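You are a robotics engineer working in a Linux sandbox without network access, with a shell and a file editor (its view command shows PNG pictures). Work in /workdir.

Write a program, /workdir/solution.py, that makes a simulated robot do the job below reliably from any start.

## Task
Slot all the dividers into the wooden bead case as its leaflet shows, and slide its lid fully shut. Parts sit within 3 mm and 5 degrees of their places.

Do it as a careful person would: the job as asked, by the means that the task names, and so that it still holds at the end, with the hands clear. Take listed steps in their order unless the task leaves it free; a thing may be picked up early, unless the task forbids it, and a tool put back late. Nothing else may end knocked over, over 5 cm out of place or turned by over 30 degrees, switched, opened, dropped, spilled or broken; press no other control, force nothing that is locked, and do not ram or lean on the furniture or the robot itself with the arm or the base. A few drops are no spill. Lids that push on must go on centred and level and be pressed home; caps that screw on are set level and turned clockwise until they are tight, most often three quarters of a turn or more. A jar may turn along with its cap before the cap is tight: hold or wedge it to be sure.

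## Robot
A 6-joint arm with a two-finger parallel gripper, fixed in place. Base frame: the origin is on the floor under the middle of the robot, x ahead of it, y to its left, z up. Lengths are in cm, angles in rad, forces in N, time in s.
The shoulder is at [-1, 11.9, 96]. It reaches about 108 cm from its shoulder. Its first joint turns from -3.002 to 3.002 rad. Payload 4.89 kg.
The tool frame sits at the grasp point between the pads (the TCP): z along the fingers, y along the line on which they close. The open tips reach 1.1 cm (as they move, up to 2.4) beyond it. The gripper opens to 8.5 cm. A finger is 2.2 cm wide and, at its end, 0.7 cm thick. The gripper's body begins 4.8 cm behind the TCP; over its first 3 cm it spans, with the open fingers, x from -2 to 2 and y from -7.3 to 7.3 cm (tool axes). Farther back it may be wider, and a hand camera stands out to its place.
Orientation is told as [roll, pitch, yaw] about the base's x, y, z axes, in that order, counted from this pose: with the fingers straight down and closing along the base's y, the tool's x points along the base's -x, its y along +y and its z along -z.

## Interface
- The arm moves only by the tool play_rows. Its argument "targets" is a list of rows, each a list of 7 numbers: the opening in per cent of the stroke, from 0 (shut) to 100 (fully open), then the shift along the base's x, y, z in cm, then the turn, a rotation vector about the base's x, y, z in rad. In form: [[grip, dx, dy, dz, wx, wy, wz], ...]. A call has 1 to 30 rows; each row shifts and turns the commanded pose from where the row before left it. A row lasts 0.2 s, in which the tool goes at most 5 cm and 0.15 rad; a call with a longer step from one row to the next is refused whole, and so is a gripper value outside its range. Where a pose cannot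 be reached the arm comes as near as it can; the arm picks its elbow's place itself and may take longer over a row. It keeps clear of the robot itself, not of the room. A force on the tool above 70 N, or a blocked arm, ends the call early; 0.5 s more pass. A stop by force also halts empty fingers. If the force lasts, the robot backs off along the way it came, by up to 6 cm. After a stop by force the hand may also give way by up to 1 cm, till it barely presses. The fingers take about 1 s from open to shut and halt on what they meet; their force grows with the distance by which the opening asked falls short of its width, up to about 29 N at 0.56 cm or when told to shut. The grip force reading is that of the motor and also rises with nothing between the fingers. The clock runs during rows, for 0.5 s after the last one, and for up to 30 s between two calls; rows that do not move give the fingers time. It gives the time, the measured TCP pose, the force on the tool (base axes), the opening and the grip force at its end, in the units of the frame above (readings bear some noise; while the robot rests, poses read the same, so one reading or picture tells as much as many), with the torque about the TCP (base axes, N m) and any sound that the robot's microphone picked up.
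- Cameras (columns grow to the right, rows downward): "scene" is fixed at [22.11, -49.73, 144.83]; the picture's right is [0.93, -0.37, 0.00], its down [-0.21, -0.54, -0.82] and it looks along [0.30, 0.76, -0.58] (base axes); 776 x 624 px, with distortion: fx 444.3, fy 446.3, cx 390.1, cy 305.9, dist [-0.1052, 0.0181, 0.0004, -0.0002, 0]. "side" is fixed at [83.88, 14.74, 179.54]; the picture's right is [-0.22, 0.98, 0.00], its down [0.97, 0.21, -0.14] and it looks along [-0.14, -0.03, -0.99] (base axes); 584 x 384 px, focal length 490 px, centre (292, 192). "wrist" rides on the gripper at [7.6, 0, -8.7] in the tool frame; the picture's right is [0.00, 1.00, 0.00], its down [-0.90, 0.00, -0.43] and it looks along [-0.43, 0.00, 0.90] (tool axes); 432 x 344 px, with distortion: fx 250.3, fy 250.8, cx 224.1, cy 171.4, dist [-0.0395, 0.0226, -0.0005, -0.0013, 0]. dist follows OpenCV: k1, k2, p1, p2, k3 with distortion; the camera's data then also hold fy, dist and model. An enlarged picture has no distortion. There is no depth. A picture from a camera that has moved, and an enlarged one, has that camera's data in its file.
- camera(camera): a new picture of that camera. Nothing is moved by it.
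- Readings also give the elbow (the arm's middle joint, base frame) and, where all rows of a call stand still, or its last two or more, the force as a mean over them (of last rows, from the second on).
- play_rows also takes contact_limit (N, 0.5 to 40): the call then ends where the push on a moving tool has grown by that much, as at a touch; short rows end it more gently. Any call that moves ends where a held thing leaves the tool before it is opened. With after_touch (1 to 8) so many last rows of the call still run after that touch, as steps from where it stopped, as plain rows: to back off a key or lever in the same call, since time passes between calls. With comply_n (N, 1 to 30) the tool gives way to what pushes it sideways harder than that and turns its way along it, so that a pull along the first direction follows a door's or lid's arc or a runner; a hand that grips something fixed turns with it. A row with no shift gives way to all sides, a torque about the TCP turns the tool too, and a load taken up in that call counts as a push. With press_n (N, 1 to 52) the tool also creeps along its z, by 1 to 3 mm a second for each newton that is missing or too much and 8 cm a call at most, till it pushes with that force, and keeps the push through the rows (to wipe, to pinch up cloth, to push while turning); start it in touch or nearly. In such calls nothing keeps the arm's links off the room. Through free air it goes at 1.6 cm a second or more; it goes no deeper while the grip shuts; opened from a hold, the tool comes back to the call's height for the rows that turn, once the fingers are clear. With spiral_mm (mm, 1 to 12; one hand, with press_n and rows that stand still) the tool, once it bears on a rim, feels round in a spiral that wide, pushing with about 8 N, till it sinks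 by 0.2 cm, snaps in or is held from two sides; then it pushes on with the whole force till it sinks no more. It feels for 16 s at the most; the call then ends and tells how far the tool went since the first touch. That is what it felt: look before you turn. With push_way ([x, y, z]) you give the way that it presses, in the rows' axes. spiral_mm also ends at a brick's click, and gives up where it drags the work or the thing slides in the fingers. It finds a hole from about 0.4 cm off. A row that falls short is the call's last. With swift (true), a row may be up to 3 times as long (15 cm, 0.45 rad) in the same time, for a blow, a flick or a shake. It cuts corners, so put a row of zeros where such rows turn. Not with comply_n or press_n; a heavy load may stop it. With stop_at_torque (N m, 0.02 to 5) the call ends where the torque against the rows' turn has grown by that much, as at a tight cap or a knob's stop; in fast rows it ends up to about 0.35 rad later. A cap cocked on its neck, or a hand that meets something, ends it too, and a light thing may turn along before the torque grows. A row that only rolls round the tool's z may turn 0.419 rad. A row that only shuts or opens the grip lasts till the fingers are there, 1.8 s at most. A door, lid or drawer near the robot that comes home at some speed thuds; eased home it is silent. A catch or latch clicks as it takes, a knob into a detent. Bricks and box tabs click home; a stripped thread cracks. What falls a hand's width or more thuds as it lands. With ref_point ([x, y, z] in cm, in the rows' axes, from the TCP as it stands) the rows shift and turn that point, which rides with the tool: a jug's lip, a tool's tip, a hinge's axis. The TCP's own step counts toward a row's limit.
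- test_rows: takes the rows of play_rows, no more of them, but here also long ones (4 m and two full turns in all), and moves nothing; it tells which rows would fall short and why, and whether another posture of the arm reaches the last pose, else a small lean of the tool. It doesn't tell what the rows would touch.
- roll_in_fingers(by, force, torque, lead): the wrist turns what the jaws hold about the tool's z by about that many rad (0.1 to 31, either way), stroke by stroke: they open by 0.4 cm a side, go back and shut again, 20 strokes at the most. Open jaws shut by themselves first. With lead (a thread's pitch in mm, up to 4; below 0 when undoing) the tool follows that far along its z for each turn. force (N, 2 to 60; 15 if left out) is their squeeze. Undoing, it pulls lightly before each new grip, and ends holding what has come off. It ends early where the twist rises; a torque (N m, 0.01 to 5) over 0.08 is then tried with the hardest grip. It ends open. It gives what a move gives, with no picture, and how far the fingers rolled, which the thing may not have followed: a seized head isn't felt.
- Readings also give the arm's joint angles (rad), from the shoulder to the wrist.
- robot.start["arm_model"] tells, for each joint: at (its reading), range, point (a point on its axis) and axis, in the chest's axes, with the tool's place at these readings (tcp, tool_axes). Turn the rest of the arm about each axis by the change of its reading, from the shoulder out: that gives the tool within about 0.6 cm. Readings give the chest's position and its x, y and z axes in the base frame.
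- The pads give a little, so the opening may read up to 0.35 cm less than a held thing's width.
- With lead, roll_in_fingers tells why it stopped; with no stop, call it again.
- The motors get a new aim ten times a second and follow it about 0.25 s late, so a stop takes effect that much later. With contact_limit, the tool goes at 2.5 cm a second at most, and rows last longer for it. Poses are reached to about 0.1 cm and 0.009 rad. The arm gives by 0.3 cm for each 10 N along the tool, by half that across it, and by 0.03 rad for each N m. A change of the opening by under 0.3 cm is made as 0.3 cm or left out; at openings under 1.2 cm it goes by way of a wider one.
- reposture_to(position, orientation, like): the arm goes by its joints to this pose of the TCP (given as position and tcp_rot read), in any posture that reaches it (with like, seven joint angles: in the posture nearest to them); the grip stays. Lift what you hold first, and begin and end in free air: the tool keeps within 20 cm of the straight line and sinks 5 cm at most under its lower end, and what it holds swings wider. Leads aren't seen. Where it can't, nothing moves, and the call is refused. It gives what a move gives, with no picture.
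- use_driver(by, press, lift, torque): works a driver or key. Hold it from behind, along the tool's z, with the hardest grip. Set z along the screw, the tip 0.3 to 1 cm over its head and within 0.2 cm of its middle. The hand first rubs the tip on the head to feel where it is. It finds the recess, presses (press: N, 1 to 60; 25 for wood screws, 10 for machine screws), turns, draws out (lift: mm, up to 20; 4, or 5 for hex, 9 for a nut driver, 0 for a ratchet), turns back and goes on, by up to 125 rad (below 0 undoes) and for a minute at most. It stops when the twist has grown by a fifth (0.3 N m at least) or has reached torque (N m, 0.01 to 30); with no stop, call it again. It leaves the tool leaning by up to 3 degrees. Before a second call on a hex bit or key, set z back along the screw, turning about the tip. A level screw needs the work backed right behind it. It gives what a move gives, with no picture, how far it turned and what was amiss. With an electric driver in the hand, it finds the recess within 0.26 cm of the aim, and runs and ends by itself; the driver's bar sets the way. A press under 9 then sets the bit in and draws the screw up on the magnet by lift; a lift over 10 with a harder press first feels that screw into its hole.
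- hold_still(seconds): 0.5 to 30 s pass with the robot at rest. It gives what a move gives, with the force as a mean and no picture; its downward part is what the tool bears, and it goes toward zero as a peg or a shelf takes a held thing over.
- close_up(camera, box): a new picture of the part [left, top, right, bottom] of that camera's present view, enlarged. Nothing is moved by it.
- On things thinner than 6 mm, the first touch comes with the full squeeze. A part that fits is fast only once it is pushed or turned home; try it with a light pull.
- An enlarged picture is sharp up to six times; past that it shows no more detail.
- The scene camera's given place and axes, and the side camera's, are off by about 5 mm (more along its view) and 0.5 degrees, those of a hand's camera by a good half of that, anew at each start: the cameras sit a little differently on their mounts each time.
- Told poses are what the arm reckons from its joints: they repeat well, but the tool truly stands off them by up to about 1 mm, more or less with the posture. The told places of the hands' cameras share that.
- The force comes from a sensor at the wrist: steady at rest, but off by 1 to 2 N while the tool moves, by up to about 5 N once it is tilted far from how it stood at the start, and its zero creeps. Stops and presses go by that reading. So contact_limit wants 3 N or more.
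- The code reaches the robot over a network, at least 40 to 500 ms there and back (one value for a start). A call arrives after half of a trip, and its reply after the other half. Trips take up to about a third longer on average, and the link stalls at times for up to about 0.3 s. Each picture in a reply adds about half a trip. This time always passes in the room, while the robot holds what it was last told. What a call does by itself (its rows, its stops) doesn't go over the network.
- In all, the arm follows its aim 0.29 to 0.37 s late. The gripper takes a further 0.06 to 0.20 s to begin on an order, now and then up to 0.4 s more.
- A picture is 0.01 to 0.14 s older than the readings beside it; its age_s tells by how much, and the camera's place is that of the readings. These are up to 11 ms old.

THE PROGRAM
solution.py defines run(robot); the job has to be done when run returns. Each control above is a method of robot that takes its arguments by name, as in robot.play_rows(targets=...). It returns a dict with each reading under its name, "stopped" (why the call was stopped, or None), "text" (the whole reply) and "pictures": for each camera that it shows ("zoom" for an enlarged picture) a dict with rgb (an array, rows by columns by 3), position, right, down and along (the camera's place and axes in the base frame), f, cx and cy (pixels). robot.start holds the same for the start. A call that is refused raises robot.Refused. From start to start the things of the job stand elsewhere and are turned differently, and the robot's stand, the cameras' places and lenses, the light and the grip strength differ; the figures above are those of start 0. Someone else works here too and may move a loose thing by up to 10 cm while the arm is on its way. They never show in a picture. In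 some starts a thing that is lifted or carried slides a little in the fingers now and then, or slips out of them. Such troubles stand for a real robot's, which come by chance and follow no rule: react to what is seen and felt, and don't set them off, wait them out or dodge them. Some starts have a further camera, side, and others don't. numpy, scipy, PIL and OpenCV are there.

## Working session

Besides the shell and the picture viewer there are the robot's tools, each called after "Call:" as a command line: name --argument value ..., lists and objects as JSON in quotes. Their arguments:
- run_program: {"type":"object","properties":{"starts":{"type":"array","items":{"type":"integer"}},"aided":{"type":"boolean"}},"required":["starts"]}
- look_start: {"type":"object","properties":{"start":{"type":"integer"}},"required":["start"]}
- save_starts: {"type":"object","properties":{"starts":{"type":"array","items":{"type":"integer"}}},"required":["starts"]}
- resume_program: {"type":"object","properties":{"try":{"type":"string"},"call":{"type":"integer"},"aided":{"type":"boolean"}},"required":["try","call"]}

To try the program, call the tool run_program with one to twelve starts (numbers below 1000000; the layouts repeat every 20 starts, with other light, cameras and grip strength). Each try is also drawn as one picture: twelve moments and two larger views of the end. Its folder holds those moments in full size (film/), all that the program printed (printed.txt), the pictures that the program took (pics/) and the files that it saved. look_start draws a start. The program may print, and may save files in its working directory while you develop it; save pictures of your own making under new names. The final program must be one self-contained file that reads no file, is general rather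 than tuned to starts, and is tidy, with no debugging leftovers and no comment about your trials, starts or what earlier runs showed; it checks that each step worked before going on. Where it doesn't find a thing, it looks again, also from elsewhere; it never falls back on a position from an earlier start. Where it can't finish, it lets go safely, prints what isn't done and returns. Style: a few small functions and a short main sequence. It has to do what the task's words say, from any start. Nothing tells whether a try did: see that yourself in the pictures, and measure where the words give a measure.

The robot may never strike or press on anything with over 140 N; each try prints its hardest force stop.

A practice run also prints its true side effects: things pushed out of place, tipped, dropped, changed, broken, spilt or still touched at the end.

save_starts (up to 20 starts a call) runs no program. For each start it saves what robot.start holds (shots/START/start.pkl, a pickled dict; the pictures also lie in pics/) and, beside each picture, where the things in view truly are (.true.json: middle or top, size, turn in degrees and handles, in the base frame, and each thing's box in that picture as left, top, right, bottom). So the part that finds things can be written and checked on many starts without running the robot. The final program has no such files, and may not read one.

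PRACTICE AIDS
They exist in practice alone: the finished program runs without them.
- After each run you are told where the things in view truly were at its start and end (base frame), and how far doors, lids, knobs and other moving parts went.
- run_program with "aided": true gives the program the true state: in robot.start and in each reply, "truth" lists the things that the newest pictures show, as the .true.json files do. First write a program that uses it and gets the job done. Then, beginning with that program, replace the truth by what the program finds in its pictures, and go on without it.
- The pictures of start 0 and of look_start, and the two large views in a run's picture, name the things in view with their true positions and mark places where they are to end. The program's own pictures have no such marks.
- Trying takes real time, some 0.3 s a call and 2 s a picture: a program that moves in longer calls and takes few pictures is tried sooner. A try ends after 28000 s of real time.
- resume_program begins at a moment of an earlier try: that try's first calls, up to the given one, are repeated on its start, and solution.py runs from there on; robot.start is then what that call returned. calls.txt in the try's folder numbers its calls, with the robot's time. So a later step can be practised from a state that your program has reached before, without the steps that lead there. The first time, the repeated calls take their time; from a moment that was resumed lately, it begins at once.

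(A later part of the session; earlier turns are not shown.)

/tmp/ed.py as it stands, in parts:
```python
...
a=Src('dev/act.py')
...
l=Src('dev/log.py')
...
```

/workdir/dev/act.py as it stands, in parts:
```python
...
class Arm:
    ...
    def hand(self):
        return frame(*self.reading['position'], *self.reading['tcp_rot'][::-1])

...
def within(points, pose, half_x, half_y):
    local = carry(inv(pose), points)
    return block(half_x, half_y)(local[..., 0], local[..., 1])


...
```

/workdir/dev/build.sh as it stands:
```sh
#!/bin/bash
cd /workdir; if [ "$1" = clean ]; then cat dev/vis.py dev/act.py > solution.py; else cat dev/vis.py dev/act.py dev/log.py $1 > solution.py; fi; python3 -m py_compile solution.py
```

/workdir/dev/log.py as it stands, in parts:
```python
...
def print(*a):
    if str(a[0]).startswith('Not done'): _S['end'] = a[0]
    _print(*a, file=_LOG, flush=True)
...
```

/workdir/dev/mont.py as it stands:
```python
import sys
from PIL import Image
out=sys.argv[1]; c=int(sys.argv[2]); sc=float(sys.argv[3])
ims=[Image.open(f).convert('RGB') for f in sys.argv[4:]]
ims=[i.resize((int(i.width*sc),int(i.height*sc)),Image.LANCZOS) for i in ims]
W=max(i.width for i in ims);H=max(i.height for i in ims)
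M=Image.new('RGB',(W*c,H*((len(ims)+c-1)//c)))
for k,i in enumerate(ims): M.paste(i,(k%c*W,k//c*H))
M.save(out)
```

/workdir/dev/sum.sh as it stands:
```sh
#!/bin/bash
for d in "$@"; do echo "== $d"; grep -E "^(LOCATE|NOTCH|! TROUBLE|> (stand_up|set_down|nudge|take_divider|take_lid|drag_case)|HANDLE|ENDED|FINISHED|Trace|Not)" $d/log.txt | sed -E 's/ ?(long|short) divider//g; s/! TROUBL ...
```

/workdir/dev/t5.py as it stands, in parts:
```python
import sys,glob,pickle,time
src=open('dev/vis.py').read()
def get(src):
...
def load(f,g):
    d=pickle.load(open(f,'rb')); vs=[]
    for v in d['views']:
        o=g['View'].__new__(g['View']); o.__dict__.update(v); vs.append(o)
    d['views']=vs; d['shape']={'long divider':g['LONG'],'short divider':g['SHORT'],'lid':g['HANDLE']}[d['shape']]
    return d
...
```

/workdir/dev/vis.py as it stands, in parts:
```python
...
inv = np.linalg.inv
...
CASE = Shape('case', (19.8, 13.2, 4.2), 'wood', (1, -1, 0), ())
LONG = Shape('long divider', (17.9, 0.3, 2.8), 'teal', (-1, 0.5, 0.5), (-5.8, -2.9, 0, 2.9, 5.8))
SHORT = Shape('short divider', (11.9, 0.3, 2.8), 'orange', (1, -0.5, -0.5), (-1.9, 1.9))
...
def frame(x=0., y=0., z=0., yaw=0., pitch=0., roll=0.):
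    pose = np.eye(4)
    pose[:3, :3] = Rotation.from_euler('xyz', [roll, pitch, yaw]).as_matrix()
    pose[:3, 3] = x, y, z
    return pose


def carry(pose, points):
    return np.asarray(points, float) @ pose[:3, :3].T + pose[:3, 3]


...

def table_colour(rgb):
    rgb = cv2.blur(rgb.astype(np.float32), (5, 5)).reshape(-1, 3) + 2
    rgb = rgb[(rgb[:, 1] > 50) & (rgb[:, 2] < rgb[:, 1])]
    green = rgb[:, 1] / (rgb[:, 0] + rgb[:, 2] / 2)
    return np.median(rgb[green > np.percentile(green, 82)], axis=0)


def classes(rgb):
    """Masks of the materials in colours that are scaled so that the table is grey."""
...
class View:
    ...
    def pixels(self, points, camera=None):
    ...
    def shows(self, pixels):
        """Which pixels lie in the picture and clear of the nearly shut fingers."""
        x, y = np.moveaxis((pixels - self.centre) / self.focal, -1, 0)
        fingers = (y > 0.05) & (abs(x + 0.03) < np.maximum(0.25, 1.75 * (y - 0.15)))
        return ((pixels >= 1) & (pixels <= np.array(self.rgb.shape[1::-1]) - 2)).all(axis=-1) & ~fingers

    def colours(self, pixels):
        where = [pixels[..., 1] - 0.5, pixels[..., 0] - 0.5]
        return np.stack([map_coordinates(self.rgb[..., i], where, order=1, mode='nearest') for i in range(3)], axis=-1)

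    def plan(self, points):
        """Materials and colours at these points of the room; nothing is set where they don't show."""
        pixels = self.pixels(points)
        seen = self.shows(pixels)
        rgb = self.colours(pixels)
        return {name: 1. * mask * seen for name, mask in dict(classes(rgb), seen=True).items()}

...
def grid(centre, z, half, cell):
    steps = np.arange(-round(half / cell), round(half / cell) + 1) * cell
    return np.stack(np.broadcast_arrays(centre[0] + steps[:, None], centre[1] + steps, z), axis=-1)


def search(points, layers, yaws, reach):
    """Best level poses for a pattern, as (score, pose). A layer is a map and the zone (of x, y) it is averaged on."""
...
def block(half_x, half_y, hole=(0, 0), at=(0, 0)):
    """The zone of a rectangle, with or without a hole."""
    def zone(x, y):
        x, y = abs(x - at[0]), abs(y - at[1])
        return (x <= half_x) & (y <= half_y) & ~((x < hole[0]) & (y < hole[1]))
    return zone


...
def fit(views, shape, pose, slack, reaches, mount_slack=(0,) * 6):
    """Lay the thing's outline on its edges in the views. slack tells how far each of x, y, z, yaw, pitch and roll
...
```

```bash
cd /workdir; for s in 100 101 105 106 107; do echo "== $s"; grep -E "TROUBLE|^HANDLE" runs/018_start$s/log.txt | cut -c1-120 | uniq -c | head -20; done; for s in 100 107; do echo == $s; grep -A8 "^< take_lid" runs/018_start$s/log.txt | grep -E "fit case|camera|n[0-9]+ " | sed -E 's/ T \[[^]]*\]//; s/ F \[[^]]*\]//' | cut -c1-150 | head -6; done
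```

```text
== 100
      1 ! TROUBLE in slot_in stopped in row 4: the held thing left the tool; the commanded pose is now the measured one
      1 ! TROUBLE in slot_in stopped in row 9: the held thing left the tool; the commanded pose is now the measured one
      1 ! TROUBLE in slot_in stopped in row 12: the held thing left the tool; the commanded pose is now the measured one
      1 HANDLE [-24.11, 3.0, 0.3] [-93.4, 0.0, 0.0]
      1 ! TROUBLE in enter_lid the case has moved
      1 HANDLE [-23.97, -6.91, 0.3] [-93.7, 0.0, 0.0]
      1 ! TROUBLE in enter_lid the case has moved
      1 HANDLE [-23.96, -6.97, 0.3] [-92.9, 0.0, 0.0]
      1 ! TROUBLE in enter_lid the case has moved
      1 HANDLE [-23.94, -6.91, 0.3] [-93.0, 0.0, 0.0]
      1 ! TROUBLE in enter_lid the case has moved
      1 HANDLE [-23.95, -6.91, 0.3] [-92.6, 0.0, 0.0]
      1 ! TROUBLE in enter_lid the case has moved
      1 HANDLE [-23.89, -6.89, 0.3] [-92.6, 0.0, 0.0]
      1 ! TROUBLE in enter_lid the case has moved
      1 HANDLE [-23.96, -6.91, 0.3] [-92.5, 0.0, 0.0]
      1 ! TROUBLE in enter_lid the case has moved
      1 HANDLE [-23.98, -6.96, 0.3] [-91.9, 0.0, 0.0]
      1 ! TROUBLE in enter_lid the case has moved
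== 101
      1 ! TROUBLE in slot_in stopped in row 5: the held thing left the tool; the commanded pose is now the measured one
      1 HANDLE [12.78, 20.87, 0.3] [80.1, 0.0, 0.0]
      1 HANDLE [-0.1, -10.99, 3.41] [-0.2, 0.9, 2.3]
      1 HANDLE [-0.1, -4.26, 3.52] [0.1, 0.5, 1.3]
== 105
      1 ! TROUBLE in slot_in stopped in row 13: the held thing left the tool; the commanded pose is now the measured one
      1 HANDLE [-22.59, -1.88, 0.3] [12.4, 0.0, 0.0]
      1 HANDLE [0.0, -10.91, 3.49] [-0.6, -0.6, -2.2]
      1 HANDLE [0.07, -4.26, 3.58] [0.0, -0.5, -1.2]
== 106
      1 ! TROUBLE in calibrate the views of the case disagree
      1 ! TROUBLE in sight_rack no short divider is in the rack
      2 ! TROUBLE in slot_in the short divider stopped 1.6 cm above the floor
      1 ! TROUBLE in slot_in the short divider stopped 2.5 cm above the floor
      1 HANDLE [-11.64, 32.65, 0.3] [-57.7, 0.0, 0.0]
      1 HANDLE [-0.09, -10.9, 3.48] [-0.4, 1.1, 0.6]
      1 HANDLE [-0.07, -4.28, 3.6] [-0.1, 1.3, -2.9]
== 107
      1 ! TROUBLE in slot_in stopped in row 5: the held thing left the tool; the commanded pose is now the measured one
      1 ! TROUBLE in slot_in stopped in row 7: the held thing left the tool; the commanded pose is now the measured one
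      2 ! TROUBLE in pick_up the fingers missed the short divider
      1 ! TROUBLE in pick_up the short divider lies out of grasp
      2 ! TROUBLE in pick_up the fingers missed the short divider
      1 ! TROUBLE in pick_up the short divider lies out of grasp
      1 HANDLE [-24.74, -10.98, 0.3] [-79.8, 0.0, 0.0]
      1 ! TROUBLE in enter_lid the case has moved
      1 HANDLE [-22.39, -14.52, 0.3] [-80.7, 0.0, 0.0]
      1 ! TROUBLE in take_lid the fingers missed the lid
      1 HANDLE [-23.73, -6.64, 0.3] [-80.3, 0.0, 0.0]
      1 ! TROUBLE in enter_lid the case has moved
      1 HANDLE [-23.65, -6.61, 0.3] [-80.3, 0.0, 0.0]
      1 ! TROUBLE in set_down stopped in row 12: the held thing left the tool; the commanded pose is now the measured one
      1 HANDLE [1.0, -5.98, 3.89] [-45.5, -1.2, 6.3]
      1 ! TROUBLE in enter_lid the case has moved
      1 HANDLE [1.06, -5.91, 3.85] [-44.9, -0.7, 6.3]
      1 ! TROUBLE in enter_lid the case has moved
      1 HANDLE [1.09, -5.88, 3.9] [-44.8, -1.7, 6.5]
      1 ! TROUBLE in enter_lid the case has moved
== 100
  353 t735.0 n27 [71.86, 5.06, 91.35] [0.0, 0.004, 1.551] gap 1.4 
  354 camera  CASE [65.6, 5.3] 89.0 0 HELD sliding lid [0.07, 3.96, -2.05] yaw 89.0 tilt 0
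    fit case [65.49, 5.3, 74.01] [89.2, 0.0, 0.0] d [0.0, 0.05, 0.0] [0.2, 0.0, 0.0] share 0.41 n [18, 49, 0] err 0.685
  355 t741.2 n26 [72.01, -18.77, 82.99] [0.0, 0.003, -0.089] gap 1.4 
  356 t746.1 n27 [72.07, -18.75, 77.28] [0.002, 0.003, -0.089] gap 1.4 stopped in row 21: the force on the tool changed b
  357 t747.1 n1 [72.07, -18.75, 77.28] [0.002, 0.002, -0.089] gap 1.4 
== 107
  390 t887.8 n24 [60.16, 7.23, 91.23] [0.0, 0.004, 1.466] gap 1.39 
  391 camera  CASE [53.8, 7.9] 84.0 0 HELD sliding lid [0.06, 3.99, -1.93] yaw 84.0 tilt 0
    fit case [53.76, 7.95, 73.99] [83.9, 0.0, 0.0] d [0.01, 0.04, 0.0] [-0.1, 0.0, 0.0] share 0.46 n [25, 50, 0] err 0.611
  392 t893.8 n23 [65.89, -15.84, 82.94] [0.003, 0.003, 0.057] gap 1.39 
  393 t899.0 n27 [65.98, -15.91, 76.98] [0.001, 0.001, 0.057] gap 1.39 stopped in row 22: the force on the tool changed b
  394 t900.2 n1 [65.89, -15.87, 76.98] [0.001, 0.001, 0.057] gap 1.39 
```

```bash
cd /workdir; ls runs/018_start100/pics | sed -n '1,4p'; ls runs/018_start100/pics | grep -E "^35[0-9]"; python3 dev/mont.py /tmp/m.png 2 1.3 runs/018_start100/pics/354_wrist.png runs/018_start107/pics/391_wrist.png
```

```text
000_scene.json
000_scene.png
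000_side.json
000_side.png
353_wrist.json
353_wrist.png
356_wrist.json
356_wrist.png
358_wrist.json
358_wrist.pngTraceback (most recent call last):
  File "/workdir/dev/mont.py", line 4, in <module>
    ims=[Image.open(f).convert('RGB') for f in sys.argv[4:]]
         ~~~~~~~~~~^^^
    fp = builtins.open(filename, "rb")
FileNotFoundError: [Errno 2] No such file or directory: 'runs/018_start100/pics/354_wrist.png'
```

```bash
cd /workdir; python3 dev/mont.py /tmp/m.png 2 1.3 runs/018_start100/pics/353_wrist.png runs/018_start107/pics/390_wrist.png; grep -n -B12 -A3 "disagree" runs/018_start106/log.txt | sed -E 's/ T \[[^]]*\]//' | cut -c1-210 | tail -17
```

```text
14-  11 t24.0 n30 [77.98, -10.27, 76.88] [0.0, 0.0, 0.0] F [-0.1, -0.1, 0.4] gap 0.0 
15-  12 t25.8 n14 [78.05, -10.2, 76.38] [0.002, 0.0, 0.0] F [0.4, 0.1, 1.0] gap 0.0 stopped in row 6: the force on the tool changed by
16-  13 t27.3 n4 [76.05, -10.29, 85.56] [0.002, -0.002, 0.0] F [0.3, -0.1, 0.1] gap 1.28 
17-  14 camera  CASE [81.6, -1.0] 160.0 0
18-  15 t30.2 n10 [78.43, -9.41, 90.58] [-0.002, -0.002, 1.201] F [-0.3, 0.2, 0.0] gap 1.28 
19-  16 camera  CASE [81.6, -1.0] 160.0 0
20-  17 t33.1 n10 [78.02, -10.32, 98.57] [-0.003, -0.003, -0.002] F [0.0, 0.5, -0.1] gap 1.28 
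21-  18 camera  CASE [81.6, -1.0] 160.0 0
22-  19 t36.0 n10 [78.48, -11.25, 90.56] [-0.007, 0.001, -1.202] F [0.1, 0.5, 0.1] gap 1.28 
23-  20 camera  CASE [81.6, -1.0] 160.0 0
24-    fit case [78.28, -10.36, 73.6] [161.2, 0.0, 0.0] d [-0.23, -0.01, 0.0] [1.6, 0.0, 0.0] share 0.10 n [0, 60, 0] err 0.906 mount [-0.02, 0.18, -0.17] [0.1, 0.1, 0.0]
25-    fit case [78.21, -10.34, 73.6] [-19.7, 0.0, 0.0] d [0.16, 0.0, 0.0] [0.7, 0.0, 0.0] share 0.12 n [0, 70, 0] err 0.888 mount [-0.02, 0.18, -0.17] [0.1, 0.1, 0.1]
26:! TROUBLE in calibrate the views of the case disagree
27-  21 t37.4 n1 [78.47, -11.26, 90.61] [0.006, -0.004, -1.201] F [0.0, 0.0, 0.2] gap 1.28 
28-> calibrate
29-  22 t38.8 n3 [78.38, -11.23, 99.99] [0.007, -0.004, -1.201] F [0.2, -0.2, 0.0] gap 1.28 Traceback (most recent call last):
  File "/workdir/dev/mont.py", line 4, in <module>
    ims=[Image.open(f).convert('RGB') for f in sys.argv[4:]]
         ~~~~~~~~~~^^^
    fp = builtins.open(filename, "rb")
FileNotFoundError: [Errno 2] No such file or directory: 'runs/018_start107/pics/390_wrist.png'
```

View /tmp/m.png

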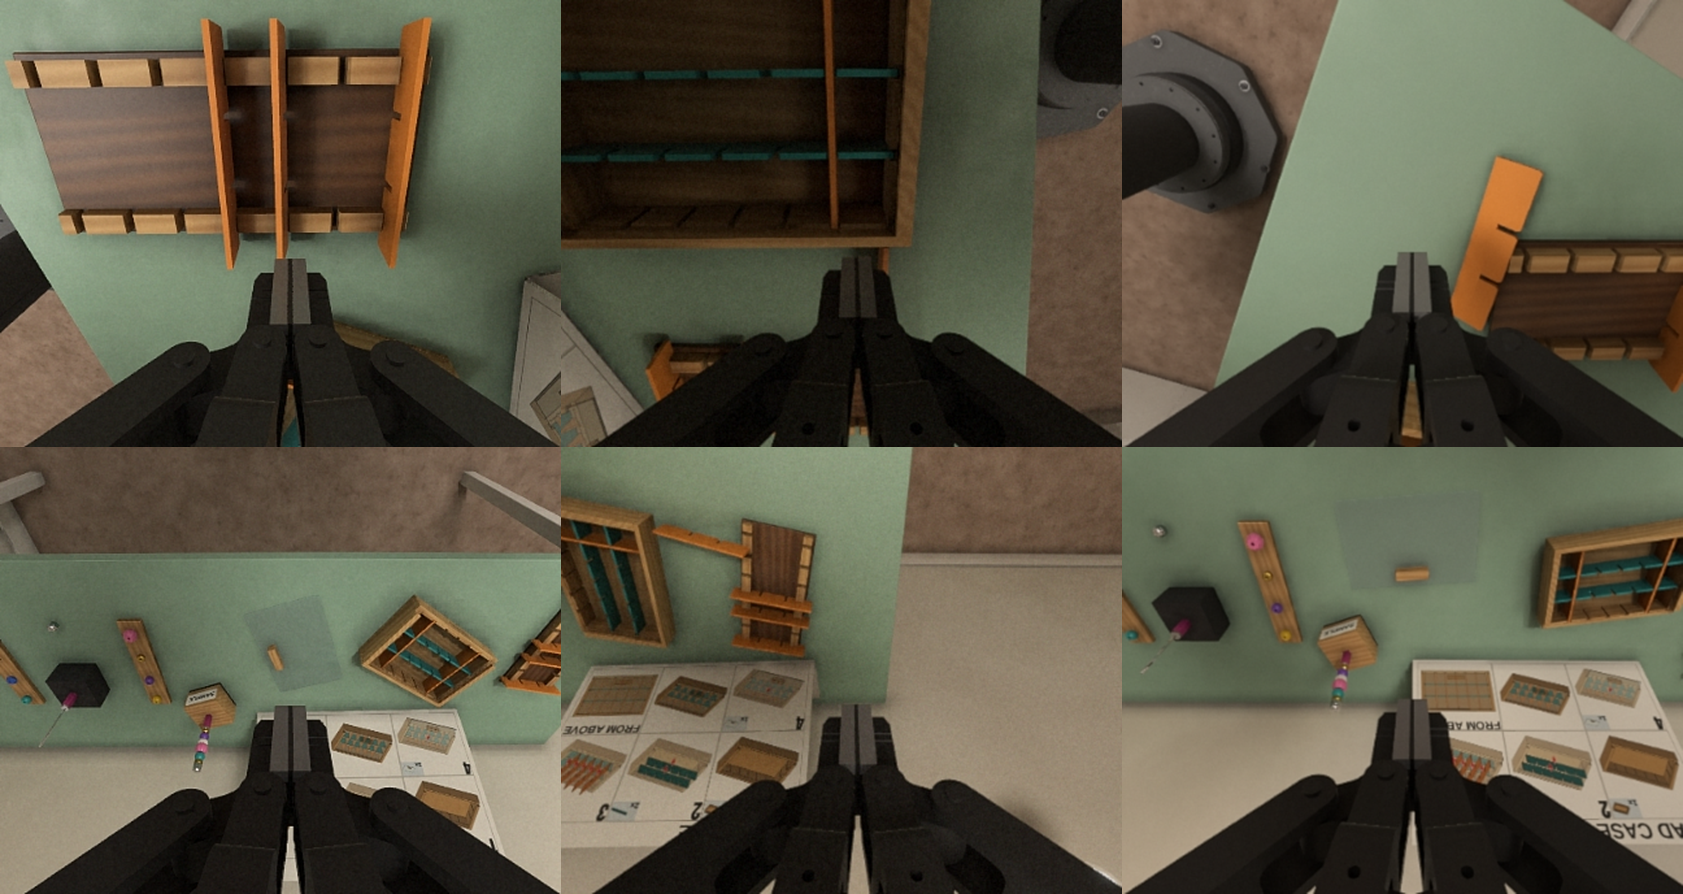

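```bash
cd /workdir; ls runs/018_start107/pics | grep -E "^3[89][0-9].*png" | tr '\n' ' '; ls runs/018_start100/pics | grep -E "^3[4-6][0-9].*png" | tr '\n' ' '; grep -E "^ *(35[2-5]) " runs/018_start100/calls.txt | cut -c1-100; head -5 runs/018_start100/calls.txt | cut -c1-150; grep -E " camera" runs/018_start100/log.txt | awk '{print $1}' | tr '\n' ' ' | tail -c 330
```

```text
380_wrist.png 382_wrist.png 394_wrist.png 397_wrist.png 399_wrist.png 341_wrist.png 353_wrist.png 356_wrist.png 358_wrist.png 360_wrist.png 362_wrist.png 364_wrist.png 367_wrist.png 369_wrist.png 352 728.8 s play_rows
353 735.0 s play_rows
354 735.1 s camera
355 741.2 s play_rows
1 1.8 s play_rows
2 4.1 s play_rows
3 4.2 s camera
4 6.7 s play_rows
5 6.8 s camera
9 231 233 235 241 244 246 248 259 261 269 271 273 275 286 289 295 297 299 310 313 315 317 319 321 323 325 328 330 332 334 346 348 354 362 364 366 368 370 372 378 386 388 390 392 394 396 402 410 412 414 416 418 420 426 434 436 438 440 442 444 450 458 460 462 464 466 468 474 482 484 486 488 490 492 498 506 508 510 512 514 516 522 
```

```bash
cd /workdir; cat > dev/pic.py <<'EOF'
import sys,glob
def pic(run,call):
    cams=[int(l.split()[0]) for l in open(run+'/calls.txt') if l.split()[-1]=='camera']
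    fs=sorted((f for f in glob.glob(run+'/pics/*_wrist.png') if not f.split('/')[-1].startswith('000')),key=lambda f:int(f.split('/')[-1].split('_')[0]))
    return fs[cams.index(call)] if len(fs)==len(cams) else (len(fs),len(cams))
if __name__=='__main__':
    print(*[pic('runs/'+a.split(':')[0],int(a.split(':')[1])) for a in sys.argv[1:]])
EOF
python3 dev/pic.py 018_start100:354 018_start107:391; python3 dev/mont.py /tmp/m2.png 2 1.3 $(python3 dev/pic.py 018_start100:354 018_start107:391)
```

```text
runs/018_start100/pics/399_wrist.png runs/018_start107/pics/439_wrist.png
```

View /tmp/m2.png

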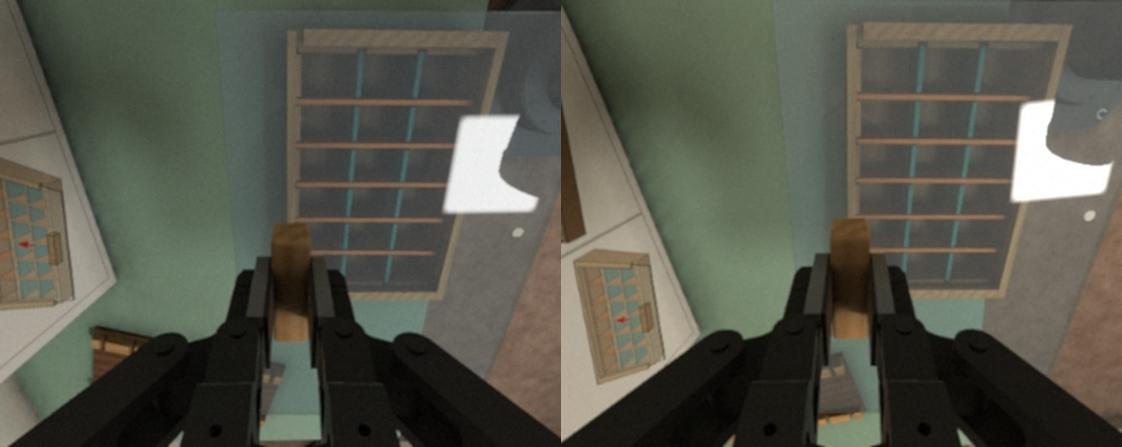

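```bash
cd /workdir; cat > dev/c.sh <<'EOF'
#!/bin/bash
sed -E 's/ T \[[^]]*\]//; s/stopped in row ([0-9]+): the force on the tool.*/STOP\1/; s/ t[0-9.]+ n/ n/; s/ CASE \[[^]]*\] [-0-9.]+ [0-9]+//; s/(long|short) divider/\1/; s/, /,/g; s/\] \[0.0,0.0,0.0\]/]/' | cut -c1-${W:-170}
EOF
chmod +x dev/c.sh; grep -B22 -m1 "stopped 1.6" runs/018_start106/log.txt | dev/c.sh; echo; grep -B9 -A12 "no short" runs/018_start106/log.txt | dev/c.sh
```

```text
  221 camera  HELD short [1.14,0.05,-1.48] yaw -110.0 tilt 0
    fit case [81.76,-1.03,73.99] [159.6,0.0,0.0] d [-0.06,-0.01,0.0] share 0.95 n [67,94,32] err 0.095
> true_up short
  222 n7 [86.22,-6.09,83.53] [0.002,-0.007,0.435] F [-0.4,-0.5,-0.5] gap 0.29 
  223 n12 [86.21,-6.08,81.11] [0.002,-0.007,0.437] F [-1.0,-0.8,0.8] gap 0.29 STOP10
  224 camera  HELD short [1.0,0.06,-1.52] yaw -155.0 tilt 0
    fit short [86.57,-5.89,78.19] [25.1,-0.0,0.1] d [0.06,0.01,0.0] [0.1,0.0,0.0] share 0.60 n [24,5,2] err 0.483
  225 n2 [86.24,-6.06,82.13] [0.0,-0.007,0.437] F [-0.8,-0.4,-0.6] gap 0.29 
< true_up [0.38,0.01,-2.92] [0.1,0.4,0.0]
  226 camera  HELD short [0.96,0.05,-1.54] yaw -155.0 tilt 0
    fit short [86.42,-5.96,79.21] [25.2,-0.0,0.0] d [-0.2,-0.0,0.0] [0.1,0.0,0.0] share 0.60 n [22,5,4] err 0.498
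NOTCH short [2.6999999999999997] 0.0
  227 n6 [78.87,-0.37,82.06] [0.002,-0.004,1.209] F [-0.7,-0.5,-0.1] gap 0.29 
  228 camera  HELD short [1.11,0.07,-1.56] yaw -111.0 tilt 0
    fit short [79.03,-0.0,79.14] [69.5,0.2,0.1] d [0.0,-0.04,0.0] [0.1,0.0,0.0] share 0.46 n [24,0,0] err 0.593
    fit case [81.75,-1.03,73.99] [159.7,0.0,0.0] d [0.02,0.01,0.0] share 0.89 n [60,66,24] err 0.143
  229 n1 [78.91,-0.37,81.62] [0.003,-0.005,1.209] F [-0.1,-0.3,0.1] gap 0.29 
  230 n1 [78.93,-0.4,81.72] [0.003,-0.005,1.209] F [-0.2,-0.4,-0.4] gap 0.29 
  231 n1 [78.8,-0.37,81.75] [0.002,-0.005,1.209] F [-0.5,0.1,-0.6] gap 0.29 
  232 n1 [78.79,-0.36,81.74] [0.003,-0.005,1.209] F [-0.6,0.1,-0.6] gap 0.29 
  233 n1 [78.89,-0.46,81.72] [0.003,-0.005,1.209] F [-0.9,0.0,-0.2] gap 0.29 
  234 n26 [78.89,-0.47,78.89] [0.001,-0.008,1.209] F [-0.8,-0.5,1.2] gap 0.29 STOP18
! TROUBLE in slot_in the short stopped 1.6 cm above the floor

  170 n3 [71.98,25.93,99.52] [-0.002,-0.002,1.154] F [-0.3,0.0,-0.8] gap 1.28 
  171 camera 
    search [(0.8,[81.4,19.0],66),(0.74,[87.0,16.8],66),(0.22,[70.6,22.7],66)]
  172 n4 [82.16,20.83,99.56] [0.003,-0.001,1.153] F [-0.8,-0.4,-0.5] gap 1.28 
  173 camera 
    search [(0.72,[87.0,16.9],66),(0.54,[71.0,23.4],66),(0.31,[81.4,17.6],66)]
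  174 n4 [71.71,25.12,99.53] [-0.002,-0.002,1.154] F [-0.2,-0.4,-0.3] gap 1.28 
  175 camera 
    search [(0.78,[81.4,19.0],66),(0.71,[87.0,16.8],66),(0.29,[70.8,23.4],66)]
! TROUBLE in sight_rack no short is in the rack
  176 n1 [71.72,25.12,99.55] [0.002,-0.002,1.154] F [-0.2,-0.4,-0.4] gap 1.28 
> fill_slot short
> pick_up short
> find_loose short
  177 n10 [71.75,25.19,99.0] [0.002,0.0,-0.002] F [-0.4,0.1,-0.2] gap 1.28 
  178 camera 
    fit case [81.72,-1.01,73.99] [159.5,0.0,0.0] d [0.02,-0.01,0.0] [-0.1,0.0,0.0] share 0.98 n [50,89,20] err 0.055
    search [(1.01,[70.8,24.3],68),(0.94,[80.4,16.2],72),(0.94,[80.8,17.1],72)]
  179 n15 [80.83,22.43,95.01] [0.003,0.002,1.185] F [-0.2,-0.2,-0.3] gap 1.28 
  180 camera 
  181 n6 [62.28,29.95,95.04] [0.0,0.002,1.185] F [-0.5,-0.2,-0.5] gap 1.28 
  182 camera 
```

```bash
cd /workdir; W=330 dev/sum.sh runs/018_start10{0,1,5,7} | grep -E "^(==|LOCATE)"
```

```text
== runs/018_start100
LOCATE 1 [75.69, 31.53, 76.35] [-108.1, 2.7, -38.8] TRUE ([75.6, 31.9, 76.0], -107.0, 8) | top 0.0 | 
LOCATE 2 [74.6, 28.29, 76.22] [-107.9, 0.1, -6.4] TRUE ([74.5, 28.3, 76.0], -108.0, 0) | top 0.0 | 
LOCATE 3 [71.18, 26.83, 74.18] [72.6, 0.9, -89.5] TRUE ([71.1, 26.8, 74.1], -106.0, 90) | U 0.0 | L 0.61 | > stand_up | top 0.0 | 
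LOCATE 4 lid [72.02, -18.67, 75.33] [-4.2, 4.1, -45.4] TRUE ([72.4, -14.7, 74.9], -5.0, 0) | HANDLE [-24.11, 3.0, 0.3] [-93.4, 0.0, 0.0] | > drag_case | 
LOCATE 5 lid [72.08, -18.76, 75.35] [-5.9, 5.4, -45.0] TRUE ([72.5, -14.8, 74.9], -5.0, 0) | HANDLE [-23.97, -6.91, 0.3] [-93.7, 0.0, 0.0] | 
LOCATE 6 lid [72.08, -18.75, 75.22] [-3.4, 3.4, -47.5] TRUE ([72.4, -14.8, 74.9], -4.0, 0) | HANDLE [-23.96, -6.97, 0.3] [-92.9, 0.0, 0.0] | 
LOCATE 7 lid [72.06, -18.8, 75.24] [-3.4, 2.1, -46.6] TRUE ([72.4, -14.8, 74.9], -4.0, 0) | HANDLE [-23.94, -6.91, 0.3] [-93.0, 0.0, 0.0] | 
LOCATE 8 lid [72.05, -18.76, 75.22] [-4.9, 2.8, -43.2] TRUE ([72.3, -14.8, 74.9], -4.0, 0) | HANDLE [-23.95, -6.91, 0.3] [-92.6, 0.0, 0.0] | 
LOCATE 9 lid [72.01, -18.75, 75.25] [-3.2, 3.8, -51.2] TRUE ([72.4, -14.7, 74.9], -4.0, 0) | HANDLE [-23.89, -6.89, 0.3] [-92.6, 0.0, 0.0] | 
LOCATE 10 lid [72.11, -18.76, 75.27] [-3.1, 0.3, -46.3] TRUE ([72.3, -14.8, 74.9], -4.0, 0) | HANDLE [-23.96, -6.91, 0.3] [-92.5, 0.0, 0.0] | 
LOCATE 11 lid [72.13, -18.78, 75.19] [-0.1, -0.8, -51.5] TRUE ([72.4, -14.8, 74.9], -3.0, 0) | HANDLE [-23.98, -6.96, 0.3] [-91.9, 0.0, 0.0] | 
== runs/018_start101
LOCATE 1 [73.55, 40.22, 76.17] [-80.0, 0.9, -6.7] TRUE ([73.4, 40.3, 76.0], -80.0, 0) | top 0.0 | 
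LOCATE 2 lid [67.95, -9.42, 75.07] [-75.6, -0.3, -45.1] TRUE ([71.7, -8.5, 74.9], -77.0, 0) | HANDLE [12.78, 20.87, 0.3] [80.1, 0.0, 0.0] | > drag_case | 
LOCATE 3 lid [67.29, 23.02, 78.37] [-156.0, 3.8, -50.3] TRUE ([68.7, 19.3, 78.2], -157.0, 1) | HANDLE [-0.1, -10.99, 3.41] [-0.2, 0.9, 2.3] | 
LOCATE 4 lid [70.09, 16.47, 78.48] [-156.4, 2.8, -52.0] TRUE ([71.6, 12.8, 78.2], -157.0, 0) | HANDLE [-0.1, -4.26, 3.52] [0.1, 0.5, 1.3] | FINISHED | 
== runs/018_start105
LOCATE 1 [70.63, 3.79, 78.25] [-84.1, 14.6, -0.3] TRUE ([70.7, 3.9, 78.2], -84.0, 16) | top 0.32 | 
LOCATE 2 lid [75.51, -22.44, 75.3] [107.8, 0.5, -44.6] TRUE ([71.9, -23.5, 74.9], 108.0, 0) | HANDLE [-22.59, -1.88, 0.3] [12.4, 0.0, 0.0] | > drag_case | 
LOCATE 3 lid [80.22, 0.22, 78.32] [80.2, 2.7, 31.1] TRUE ([76.3, 1.0, 78.2], 81.0, 1) | HANDLE [0.0, -10.91, 3.49] [-0.6, -0.6, -2.2] | 
LOCATE 4 lid [73.31, 1.3, 78.34] [82.7, -2.5, -48.1] TRUE ([69.3, 1.9, 78.2], 82.0, 0) | HANDLE [0.07, -4.26, 3.58] [0.0, -0.5, -1.2] | FINISHED | 
== runs/018_start107
LOCATE 1 [70.45, 33.75, 75.72] [-80.0, 2.2, -24.0] TRUE ([70.2, 33.8, 76.0], -80.0, 0) | ! slot_in stopped in row 7: LEFT | 
LOCATE 2 [64.07, 33.56, 74.34] [-86.0, 0.6, -80.2] TRUE ([64.0, 33.7, 74.1], -87.0, 90) | ! pick_up the fingers missed the | 
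LOCATE 3 [63.07, 33.35, 74.28] [-79.1, 1.0, -84.7] TRUE ([63.0, 33.5, 74.1], -80.0, 90) | ! pick_up the fingers missed the | 
LOCATE 4 [61.97, 33.18, 74.1] [-79.0, 0.1, -87.8] TRUE ([61.8, 33.3, 74.1], -80.0, 90) | > nudge | ! pick_up the lies out of grasp | 
LOCATE 5 [62.52, 31.58, 74.4] [-79.8, 1.5, -81.4] TRUE ([62.4, 31.7, 74.1], -80.0, 90) | ! pick_up the fingers missed the | 
LOCATE 6 [61.1, 31.3, 74.21] [-80.0, 1.5, -89.9] TRUE ([61.0, 31.5, 74.1], -80.0, 90) | ! pick_up the fingers missed the | 
LOCATE 7 [59.87, 31.08, 74.25] [-79.3, -0.0, -81.6] TRUE ([59.8, 31.3, 74.1], -80.0, 90) | > nudge | ! pick_up the lies out of grasp | 
LOCATE 8 [59.9, 32.3, 74.31] [-79.0, 0.3, -80.9] TRUE ([59.8, 32.4, 74.1], -80.0, 90) | U 0.62 | L 0.0 | > stand_up | top 0.0 | 
LOCATE 9 lid [65.87, -15.91, 75.14] [4.0, -0.9, -51.7] TRUE ([65.6, -12.0, 74.9], 3.0, 0) | HANDLE [-24.74, -10.98, 0.3] [-79.8, 0.0, 0.0] | > drag_case | 
LOCATE 10 lid [65.8, -15.9, 75.38] [1.4, 4.7, -50.4] TRUE ([65.6, -11.9, 74.9], 3.0, 0) | HANDLE [-22.39, -14.52, 0.3] [-80.7, 0.0, 0.0] | 
LOCATE 11 lid [57.95, -16.4, 75.23] [3.2, -0.1, -48.1] TRUE ([57.7, -12.4, 74.9], 3.0, 0) | HANDLE [-23.73, -6.64, 0.3] [-80.3, 0.0, 0.0] | 
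LOCATE 12 lid [57.94, -16.26, 75.32] [4.5, 2.4, -46.0] TRUE ([57.7, -12.3, 74.9], 3.0, 0) | HANDLE [-23.65, -6.61, 0.3] [-80.3, 0.0, 0.0] | 
LOCATE 13 lid [59.92, 8.21, 78.84] [36.6, -2.3, -54.4] TRUE ([57.4, 11.3, 78.9], 38.0, 6) | HANDLE [1.0, -5.98, 3.89] [-45.5, -1.2, 6.3] | 
LOCATE 14 lid [59.85, 8.35, 78.84] [37.8, 3.7, 48.6] TRUE ([57.3, 11.4, 78.9], 39.0, 6) | HANDLE [1.06, -5.91, 3.85] [-44.9, -0.7, 6.3] | 
LOCATE 15 lid [59.85, 8.3, 78.78] [39.0, -0.7, -50.5] TRUE ([57.3, 11.4, 78.9], 39.0, 6) | HANDLE [1.09, -5.88, 3.9] [-44.8, -1.7, 6.5] | 
LOCATE 16 lid [59.75, 8.41, 78.85] [38.7, -1.8, 41.4] TRUE ([57.2, 11.4, 78.9], 39.0, 6) | HANDLE [1.11, -5.81, 3.9] [-44.5, -1.9, 6.9] | 
```

```bash
cd /workdir; python3 dev/mont.py /tmp/m2.png 2 1.25 $(python3 dev/pic.py 018_start106:171 018_start106:173 018_start106:224 018_start106:228); grep -A9 "^LOCATE [23] " runs/018_start107/log.txt | dev/c.sh | grep -v "^>" | head -22; grep -E "^LOCATE [1-3]|< pick_up" runs/018_start106/log.txt | dev/c.sh
```

```text
LOCATE 2 short [64.07,33.56,74.34] [-86.0,0.6,-80.2] TRUE ([64.0,33.7,74.1],-87.0,90)
  157 n6 [64.05,33.56,81.12] [0.002,-0.002,-1.498] F [-0.5,0.0,0.7] gap 3.8 
  158 n30 [64.12,33.59,76.85] [0.0,-0.002,-1.499] F [-0.4,-0.2,0.9] gap 3.8 STOP25
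  159 n1 [64.18,33.58,76.95] [0.002,-0.002,-1.499] F [1.3,-0.1,3.1] gap 0.0 
  160 n1 [64.06,33.53,76.86] [0.002,-0.002,-1.499] F [0.0,-0.3,0.6] gap 3.8 
! TROUBLE in pick_up the fingers missed the short
  161 n8 [64.11,33.57,84.46] [-0.003,0.003,-1.499] F [-0.4,-0.3,0.0] gap 3.8 
--
LOCATE 3 short [63.07,33.35,74.28] [-79.1,1.0,-84.7] TRUE ([63.0,33.5,74.1],-80.0,90)
  170 n6 [62.98,33.83,81.06] [-0.005,-0.002,-1.38] F [-0.2,-0.1,0.5] gap 3.8 
  171 n30 [62.98,33.83,76.84] [-0.004,0.0,-1.38] F [-0.2,0.0,1.2] gap 3.8 STOP23
  172 n1 [63.04,33.89,76.97] [-0.002,-0.002,-1.38] F [1.3,-0.6,3.0] gap 0.0 
  173 n1 [62.98,33.87,76.85] [-0.002,-0.002,-1.38] F [-0.4,-0.1,0.9] gap 3.8 
! TROUBLE in pick_up the fingers missed the short
  174 n8 [62.97,33.87,84.41] [-0.002,-0.002,-1.38] F [-0.3,-0.1,-0.2] gap 3.8 
LOCATE 1 short [71.08,24.06,75.96] [67.0,0.3,4.9] TRUE ([70.7,24.0,76.0],-114.0,0)
< pick_up [-0.1,0.0,-2.75]
LOCATE 2 lid [81.37,-35.72,75.44] [102.7,-8.0,49.5] TRUE ([77.6,-36.5,74.9],102.0,0)
LOCATE 3 lid [83.6,9.1,78.32] [158.2,-2.1,-47.5] TRUE ([82.1,5.4,78.2],160.0,1)
```

View /tmp/m2.png

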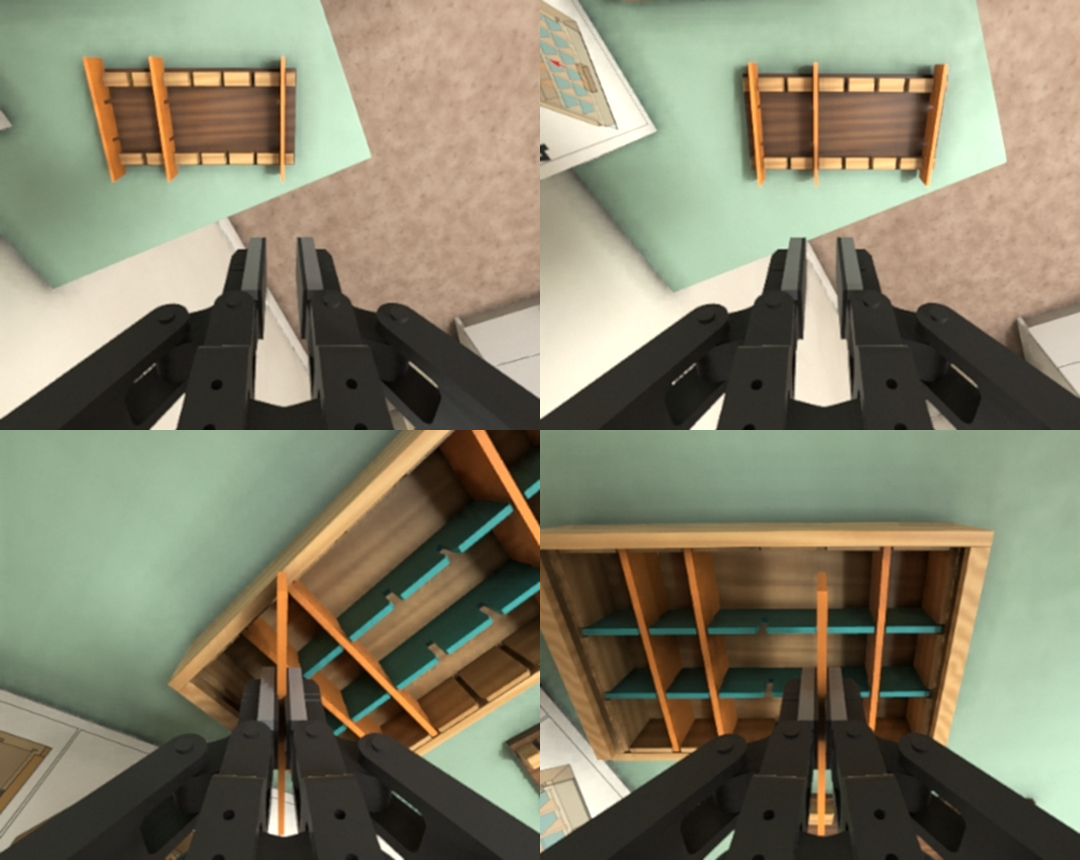

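```bash
cd /workdir; cat runs/018_start106/pics/$(basename $(python3 dev/pic.py 018_start106:171) .png).json | head -c 600; echo
cat > dev/off.py <<'EOF'
import re,json,glob,numpy as np
from PIL import Image
def code(edit=None):
    src=open('dev/vis.py').read()+open('dev/act.py').read()
    if edit: src=edit(src)
    g={}; exec(src,g); return g
def shots(run,g):
    """yield dict(call, view maker, context, next lines)"""
    lines=open(run+'/log.txt').read().split('\n')
    fs=sorted((f for f in glob.glob(run+'/pics/*_wrist.png') if not f.split('/')[-1].startswith('000')),key=lambda f:int(f.split('/')[-1].split('_')[0]))
    def pic(f):
        d=json.load(open(f[:-3]+'json')); d['rgb']=np.array(Image.open(f).convert('RGB'))
        d.setdefault('f',d.get('fx')); return d
    white=g['table_colour'](np.vstack([pic(f)['rgb'] for f in fs[:3]]))
    ms=[(float(re.search(r'err ([0-9.]+)',l)[1]),eval('('+l.split('mount ')[1].replace('] [','],[')+')')) for l in lines if ' mount ' in l and 'fit case' in l]
    m=min(ms)[1]; mount=g['frame'](*m[0],*np.radians(m[1]))
    k=0; ctx=None
    for i,l in enumerate(lines):
        if l.startswith('> '): ctx=l[2:]
        r=re.match(r'  \d+ t[0-9.]+ n\d+ (\[[^]]*\]) (\[[^]]*\])',l)
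        if r: hand=g['frame'](*eval(r[1]),*eval(r[2])[::-1])
        r=re.match(r'  (\d+) camera',l)
        if r:
            f=fs[k]; k+=1
            yield dict(call=int(r[1]),line=l,next=lines[i+1:i+3],ctx=ctx,hand=hand,file=f,view=(lambda f=f,hand=hand,G=g:G['View'](pic(f),hand,white,mount)))
EOF
cat > dev/t6.py <<'EOF'
import sys; sys.path.insert(0,'dev')
from off import *
def data(g):
    for run in sorted(glob.glob('runs/018_*')):
        for s in shots(run,g):
            r=re.search(r'HELD (\w+) \w+ (\[[^]]*\])',s['line']); n=re.match(r'    fit (\w+)[a-z ]* (\[[^]]*\]) (\[[^]]*\])',s['next'][0])
            if r and n and n[1]!='case' and s['ctx'].split()[0]=='true_up':
                shape={'long':'LONG','short':'SHORT','sliding':'HANDLE'}[r[1]]
                est=g['inv'](s['hand'])@g['frame'](*eval(n[2]),*np.radians(eval(n[3])))
                yield run[-3:],s,shape,eval(r[2])[0],est
if __name__=='__main__':
    g=code(); D={}
    for run,s,shape,x,est in data(g): D.setdefault((shape,run),[]).append(est[0,3]-x)
    for k in sorted(D): print(k,len(D[k]),np.round([np.median(D[k]),min(D[k]),max(D[k])],2))
EOF
python3 dev/t6.py
```

```text
{"position": [68.9, 18.91, 108.11], "right": [-0.914, 0.4057, 0.0006], "down": [0.3661, 0.8241, 0.4323], "along": [0.175, 0.3954, -0.9017], "f": 250.3, "cx": 224.1, "cy": 171.4, "fy": 250.8, "dist": [-0.0395, 0.0226, -0.0005, -0.0013, 0], "model": "radial", "age_s": 0.03}
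('HANDLE', '101') 1 [0.18 0.18 0.18]
('HANDLE', '102') 1 [0.1 0.1 0.1]
('HANDLE', '103') 1 [0.06 0.06 0.06]
('HANDLE', '104') 1 [0.09 0.09 0.09]
('HANDLE', '105') 1 [0.23 0.23 0.23]
('HANDLE', '106') 1 [0.13 0.13 0.13]
('LONG', '100') 9 [ 0.03 -0.05  1.77]
('LONG', '101') 9 [ 0.07 -1.72  0.17]
('LONG', '102') 9 [-0.03 -0.07  2.11]
('LONG', '103') 9 [ 0.01 -0.05  1.82]
('LONG', '104') 9 [ 0.02 -1.92  0.09]
('LONG', '105') 10 [0.11 0.06 1.7 ]
('LONG', '106') 9 [ 0.07 -0.02  1.89]
('LONG', '107') 9 [ 0.05 -0.02  1.85]
('SHORT', '100') 16 [ 0.03 -0.05  0.06]
('SHORT', '101') 16 [0.15 0.11 0.21]
('SHORT', '102') 18 [0.05 0.   0.13]
('SHORT', '103') 14 [ 0.03 -0.03  0.07]
('SHORT', '104') 14 [-0.01 -0.05  0.02]
('SHORT', '105') 14 [ 0.09 -0.03  0.16]
('SHORT', '106') 26 [ 0.02 -0.78  0.11]
('SHORT', '107') 15 [ 0.05 -0.01  0.09]
```

```bash
cd /workdir; cat > dev/t7.py <<'EOF'
import sys; sys.path.insert(0,'dev')
from t6 import *
g=code(); globals().update({k:g[k] for k in 'fit frame inv carry classes'.split()})
SL=(0.5, 0.1, 0, 0.01, 0, 0)
def base(view,shape,held): return inv(view.hand)@fit([view],shape,view.hand@held,SL,(0.6,0.3,0.15)).pose
def multi(view,shape,held):
    return inv(view.hand)@min((fit([view],shape,view.hand@held@frame(x),SL,(0.4,0.25,0.15)) for x in (0,-0.6,0.6,-1.2,1.2)),key=lambda f:f.error).pose
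def coarse(view,shape,held):
    steps=np.arange(-2.5,2.5,0.05)
    line=carry(view.hand@held,np.outer(steps-shape.size[0]/2,(1,0,0)))
    inside=classes(view.colours(view.pixels(line)))[shape.material]>0.15
    return held@frame(steps[np.argmax(np.cumsum(0.5-inside))])
def chroma(view,shape,held):
    steps=np.arange(-2.5,2.5,0.05)
    line=carry(view.hand@held,np.outer(steps-shape.size[0]/2,(1,0,0)))
    c=np.log(view.colours(view.pixels(line))+5)@shape.tint
    return held@frame(steps[np.argmax(np.cumsum(0.8*np.median(c[-15:])-c))])
def fine(view,shape,held): return inv(view.hand)@fit([view],shape,view.hand@held,SL,(0.3,0.15)).pose
M=dict(base=base,multi=multi,coarse=coarse,cf=lambda v,s,h:fine(v,s,coarse(v,s,h)),chroma=chroma,chf=lambda v,s,h:fine(v,s,chroma(v,s,h)))
R={}
for run,s,shape,x,est in data(g):
    if abs(est[0,3]-x)>1.3: continue
    v=s['view']()
    for d in (-1.1,0,0.8):
        h=est.copy(); h[0,3]=x+d+0.05
        for m,f in M.items(): R.setdefault((shape,m),[]).append(f(v,g[shape],h)[0,3]-x)
for k in sorted(R):
    e=np.array(R[k]); print(k,len(e),'med',np.median(e).round(2),'>0.25',(abs(e-0.05)>0.25).reshape(-1,3).sum(0),'>0.5',(abs(e-0.05)>0.5).sum())
EOF
python3 dev/t7.py
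```

```text
('HANDLE', 'base') 18 med 0.11 >0.25 [6 0 4] >0.5 9
('HANDLE', 'cf') 18 med 0.11 >0.25 [0 0 0] >0.5 0
('HANDLE', 'chf') 18 med 0.11 >0.25 [0 0 0] >0.5 0
('HANDLE', 'chroma') 18 med 0.1 >0.25 [0 0 0] >0.5 0
('HANDLE', 'coarse') 18 med 0.1 >0.25 [0 0 0] >0.5 0
('HANDLE', 'multi') 18 med 0.11 >0.25 [0 0 0] >0.5 0
('LONG', 'base') 195 med 0.04 >0.25 [65  0 62] >0.5 68
('LONG', 'cf') 195 med 0.04 >0.25 [1 1 1] >0.5 0
('LONG', 'chf') 195 med 0.04 >0.25 [1 1 1] >0.5 0
('LONG', 'chroma') 195 med 0.05 >0.25 [1 0 1] >0.5 0
('LONG', 'coarse') 195 med 0.0 >0.25 [1 0 0] >0.5 0
('LONG', 'multi') 195 med 0.04 >0.25 [0 1 0] >0.5 0
('SHORT', 'base') 399 med 0.02 >0.25 [133   0  55] >0.5 180
('SHORT', 'cf') 399 med 0.04 >0.25 [1 2 2] >0.5 2
('SHORT', 'chf') 399 med 0.04 >0.25 [0 0 0] >0.5 0
('SHORT', 'chroma') 399 med 0.05 >0.25 [6 4 4] >0.5 0
('SHORT', 'coarse') 399 med 0.05 >0.25 [7 5 5] >0.5 9
('SHORT', 'multi') 399 med 0.04 >0.25 [0 0 2] >0.5 1
```

```bash
cd /workdir; cat > dev/t8.py <<'EOF'
import sys; sys.path.insert(0,'dev')
from off import *
g=code(); globals().update({k:g[k] for k in 'fit frame inv carry classes grid search block within LONG SHORT'.split()})
def red(view,points):
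    rgb=view.colours(view.pixels(points)); return np.log((rgb[...,0]+2)/(rgb[...,1]+2)),np.log((rgb[...,2]+2)/(rgb[...,1]+2)),view.shows(view.pixels(points))
def old(view,points,shape): 
    c=view.plan(points)[shape.material]; return c,0.5
def soft(view,points,shape):
    r,b,seen=red(view,points)
    return (np.clip((r-0.45)/0.25,0,1)*(b<-0.25) if shape is SHORT else np.clip((-r-0.1)/0.3,0,1))*seen,0.5
def both(view,points,shape):
    return np.sqrt(view.plan(points)[shape.material]),0.5
R={}
for run in sorted(glob.glob('runs/018_*')):
    case=None
    for s in shots(run,g):
        r=re.search(r'CASE (\[[^]]*\]) ([-0-9.]+)',s['line'])
        if r: case=frame(*eval(r[1]),74,np.radians(float(r[2])))
        if not s['ctx'].startswith('sight_rack') or not s['next'][0].startswith('    search'): continue
        shape=LONG if 'long' in s['ctx'] else SHORT
        if abs(s['hand'][2,3]-99.5)>1: continue
        v=s['view'](); length=shape.size[0]/2
        points=grid(s['hand'][:2,3],77.4,24,0.15); row=[]
        for f in (old,soft):
            c,w=f(v,points,shape); c=c*~within(points,case,10.4,7.1)
            pk=search(points,[(c,block(length,0.16)),(-w*c,block(length+1,1.5,(length+0.2,1.1)))],np.radians(np.arange(0,180,2)),length+2)
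            row.append(' '.join(f'{p[0]*100:.0f}' for p in pk[:6] if p[0]>0.06))
        R.setdefault(run[-3:],[]).append(shape.name[0]+' '+' / '.join(row))
for k in R: print(k,' | '.join(R[k][::2][:6]))
EOF
python3 dev/t8.py
```

```text
Still running in the background as job /tmp/bash_jobs.1000/5a366d4f1f0b (pid 4394).
```

```bash
top -bn1 | head -12; nproc
```

```text
top - 16:49:27 up  2:29,  0 users,  load average: 1.00, 0.95, 0.90
Tasks: 82 total, 2 running, 80 sleep, 0 d-sleep, 0 stopped, 0 zombie
%Cpu(s): 48.9 us,  4.3 sy,  0.0 ni, 40.4 id,  2.1 wa,  0.0 hi,  0.0 si,  4.3 st 
MiB Mem :   3984.7 total,   3411.1 free,    434.8 used,    365.7 buff/cache     
MiB Swap:      0.0 total,      0.0 free,      0.0 used.   3550.0 avail Mem 

  PID USER      PR  NI    VIRT    RES    SHR S  %CPU  %MEM     TIME+ COMMAND
 4397 agent     20   0  542748 137880  62236 R 102.8   3.4   9:47.80 python3.13
  435 root      20   0   41700  25336   5644 S   4.9   0.6   0:51.35 python3.13
    1 root      10 -10   62760  11896   9296 S   0.0   0.3   0:38.61 process_a+
    2 root      20   0       0      0      0 S   0.0   0.0   0:00.01 kthreadd
    3 root      20   0       0      0      0 S   0.0   0.0   0:00.00 pool_work+
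2
```

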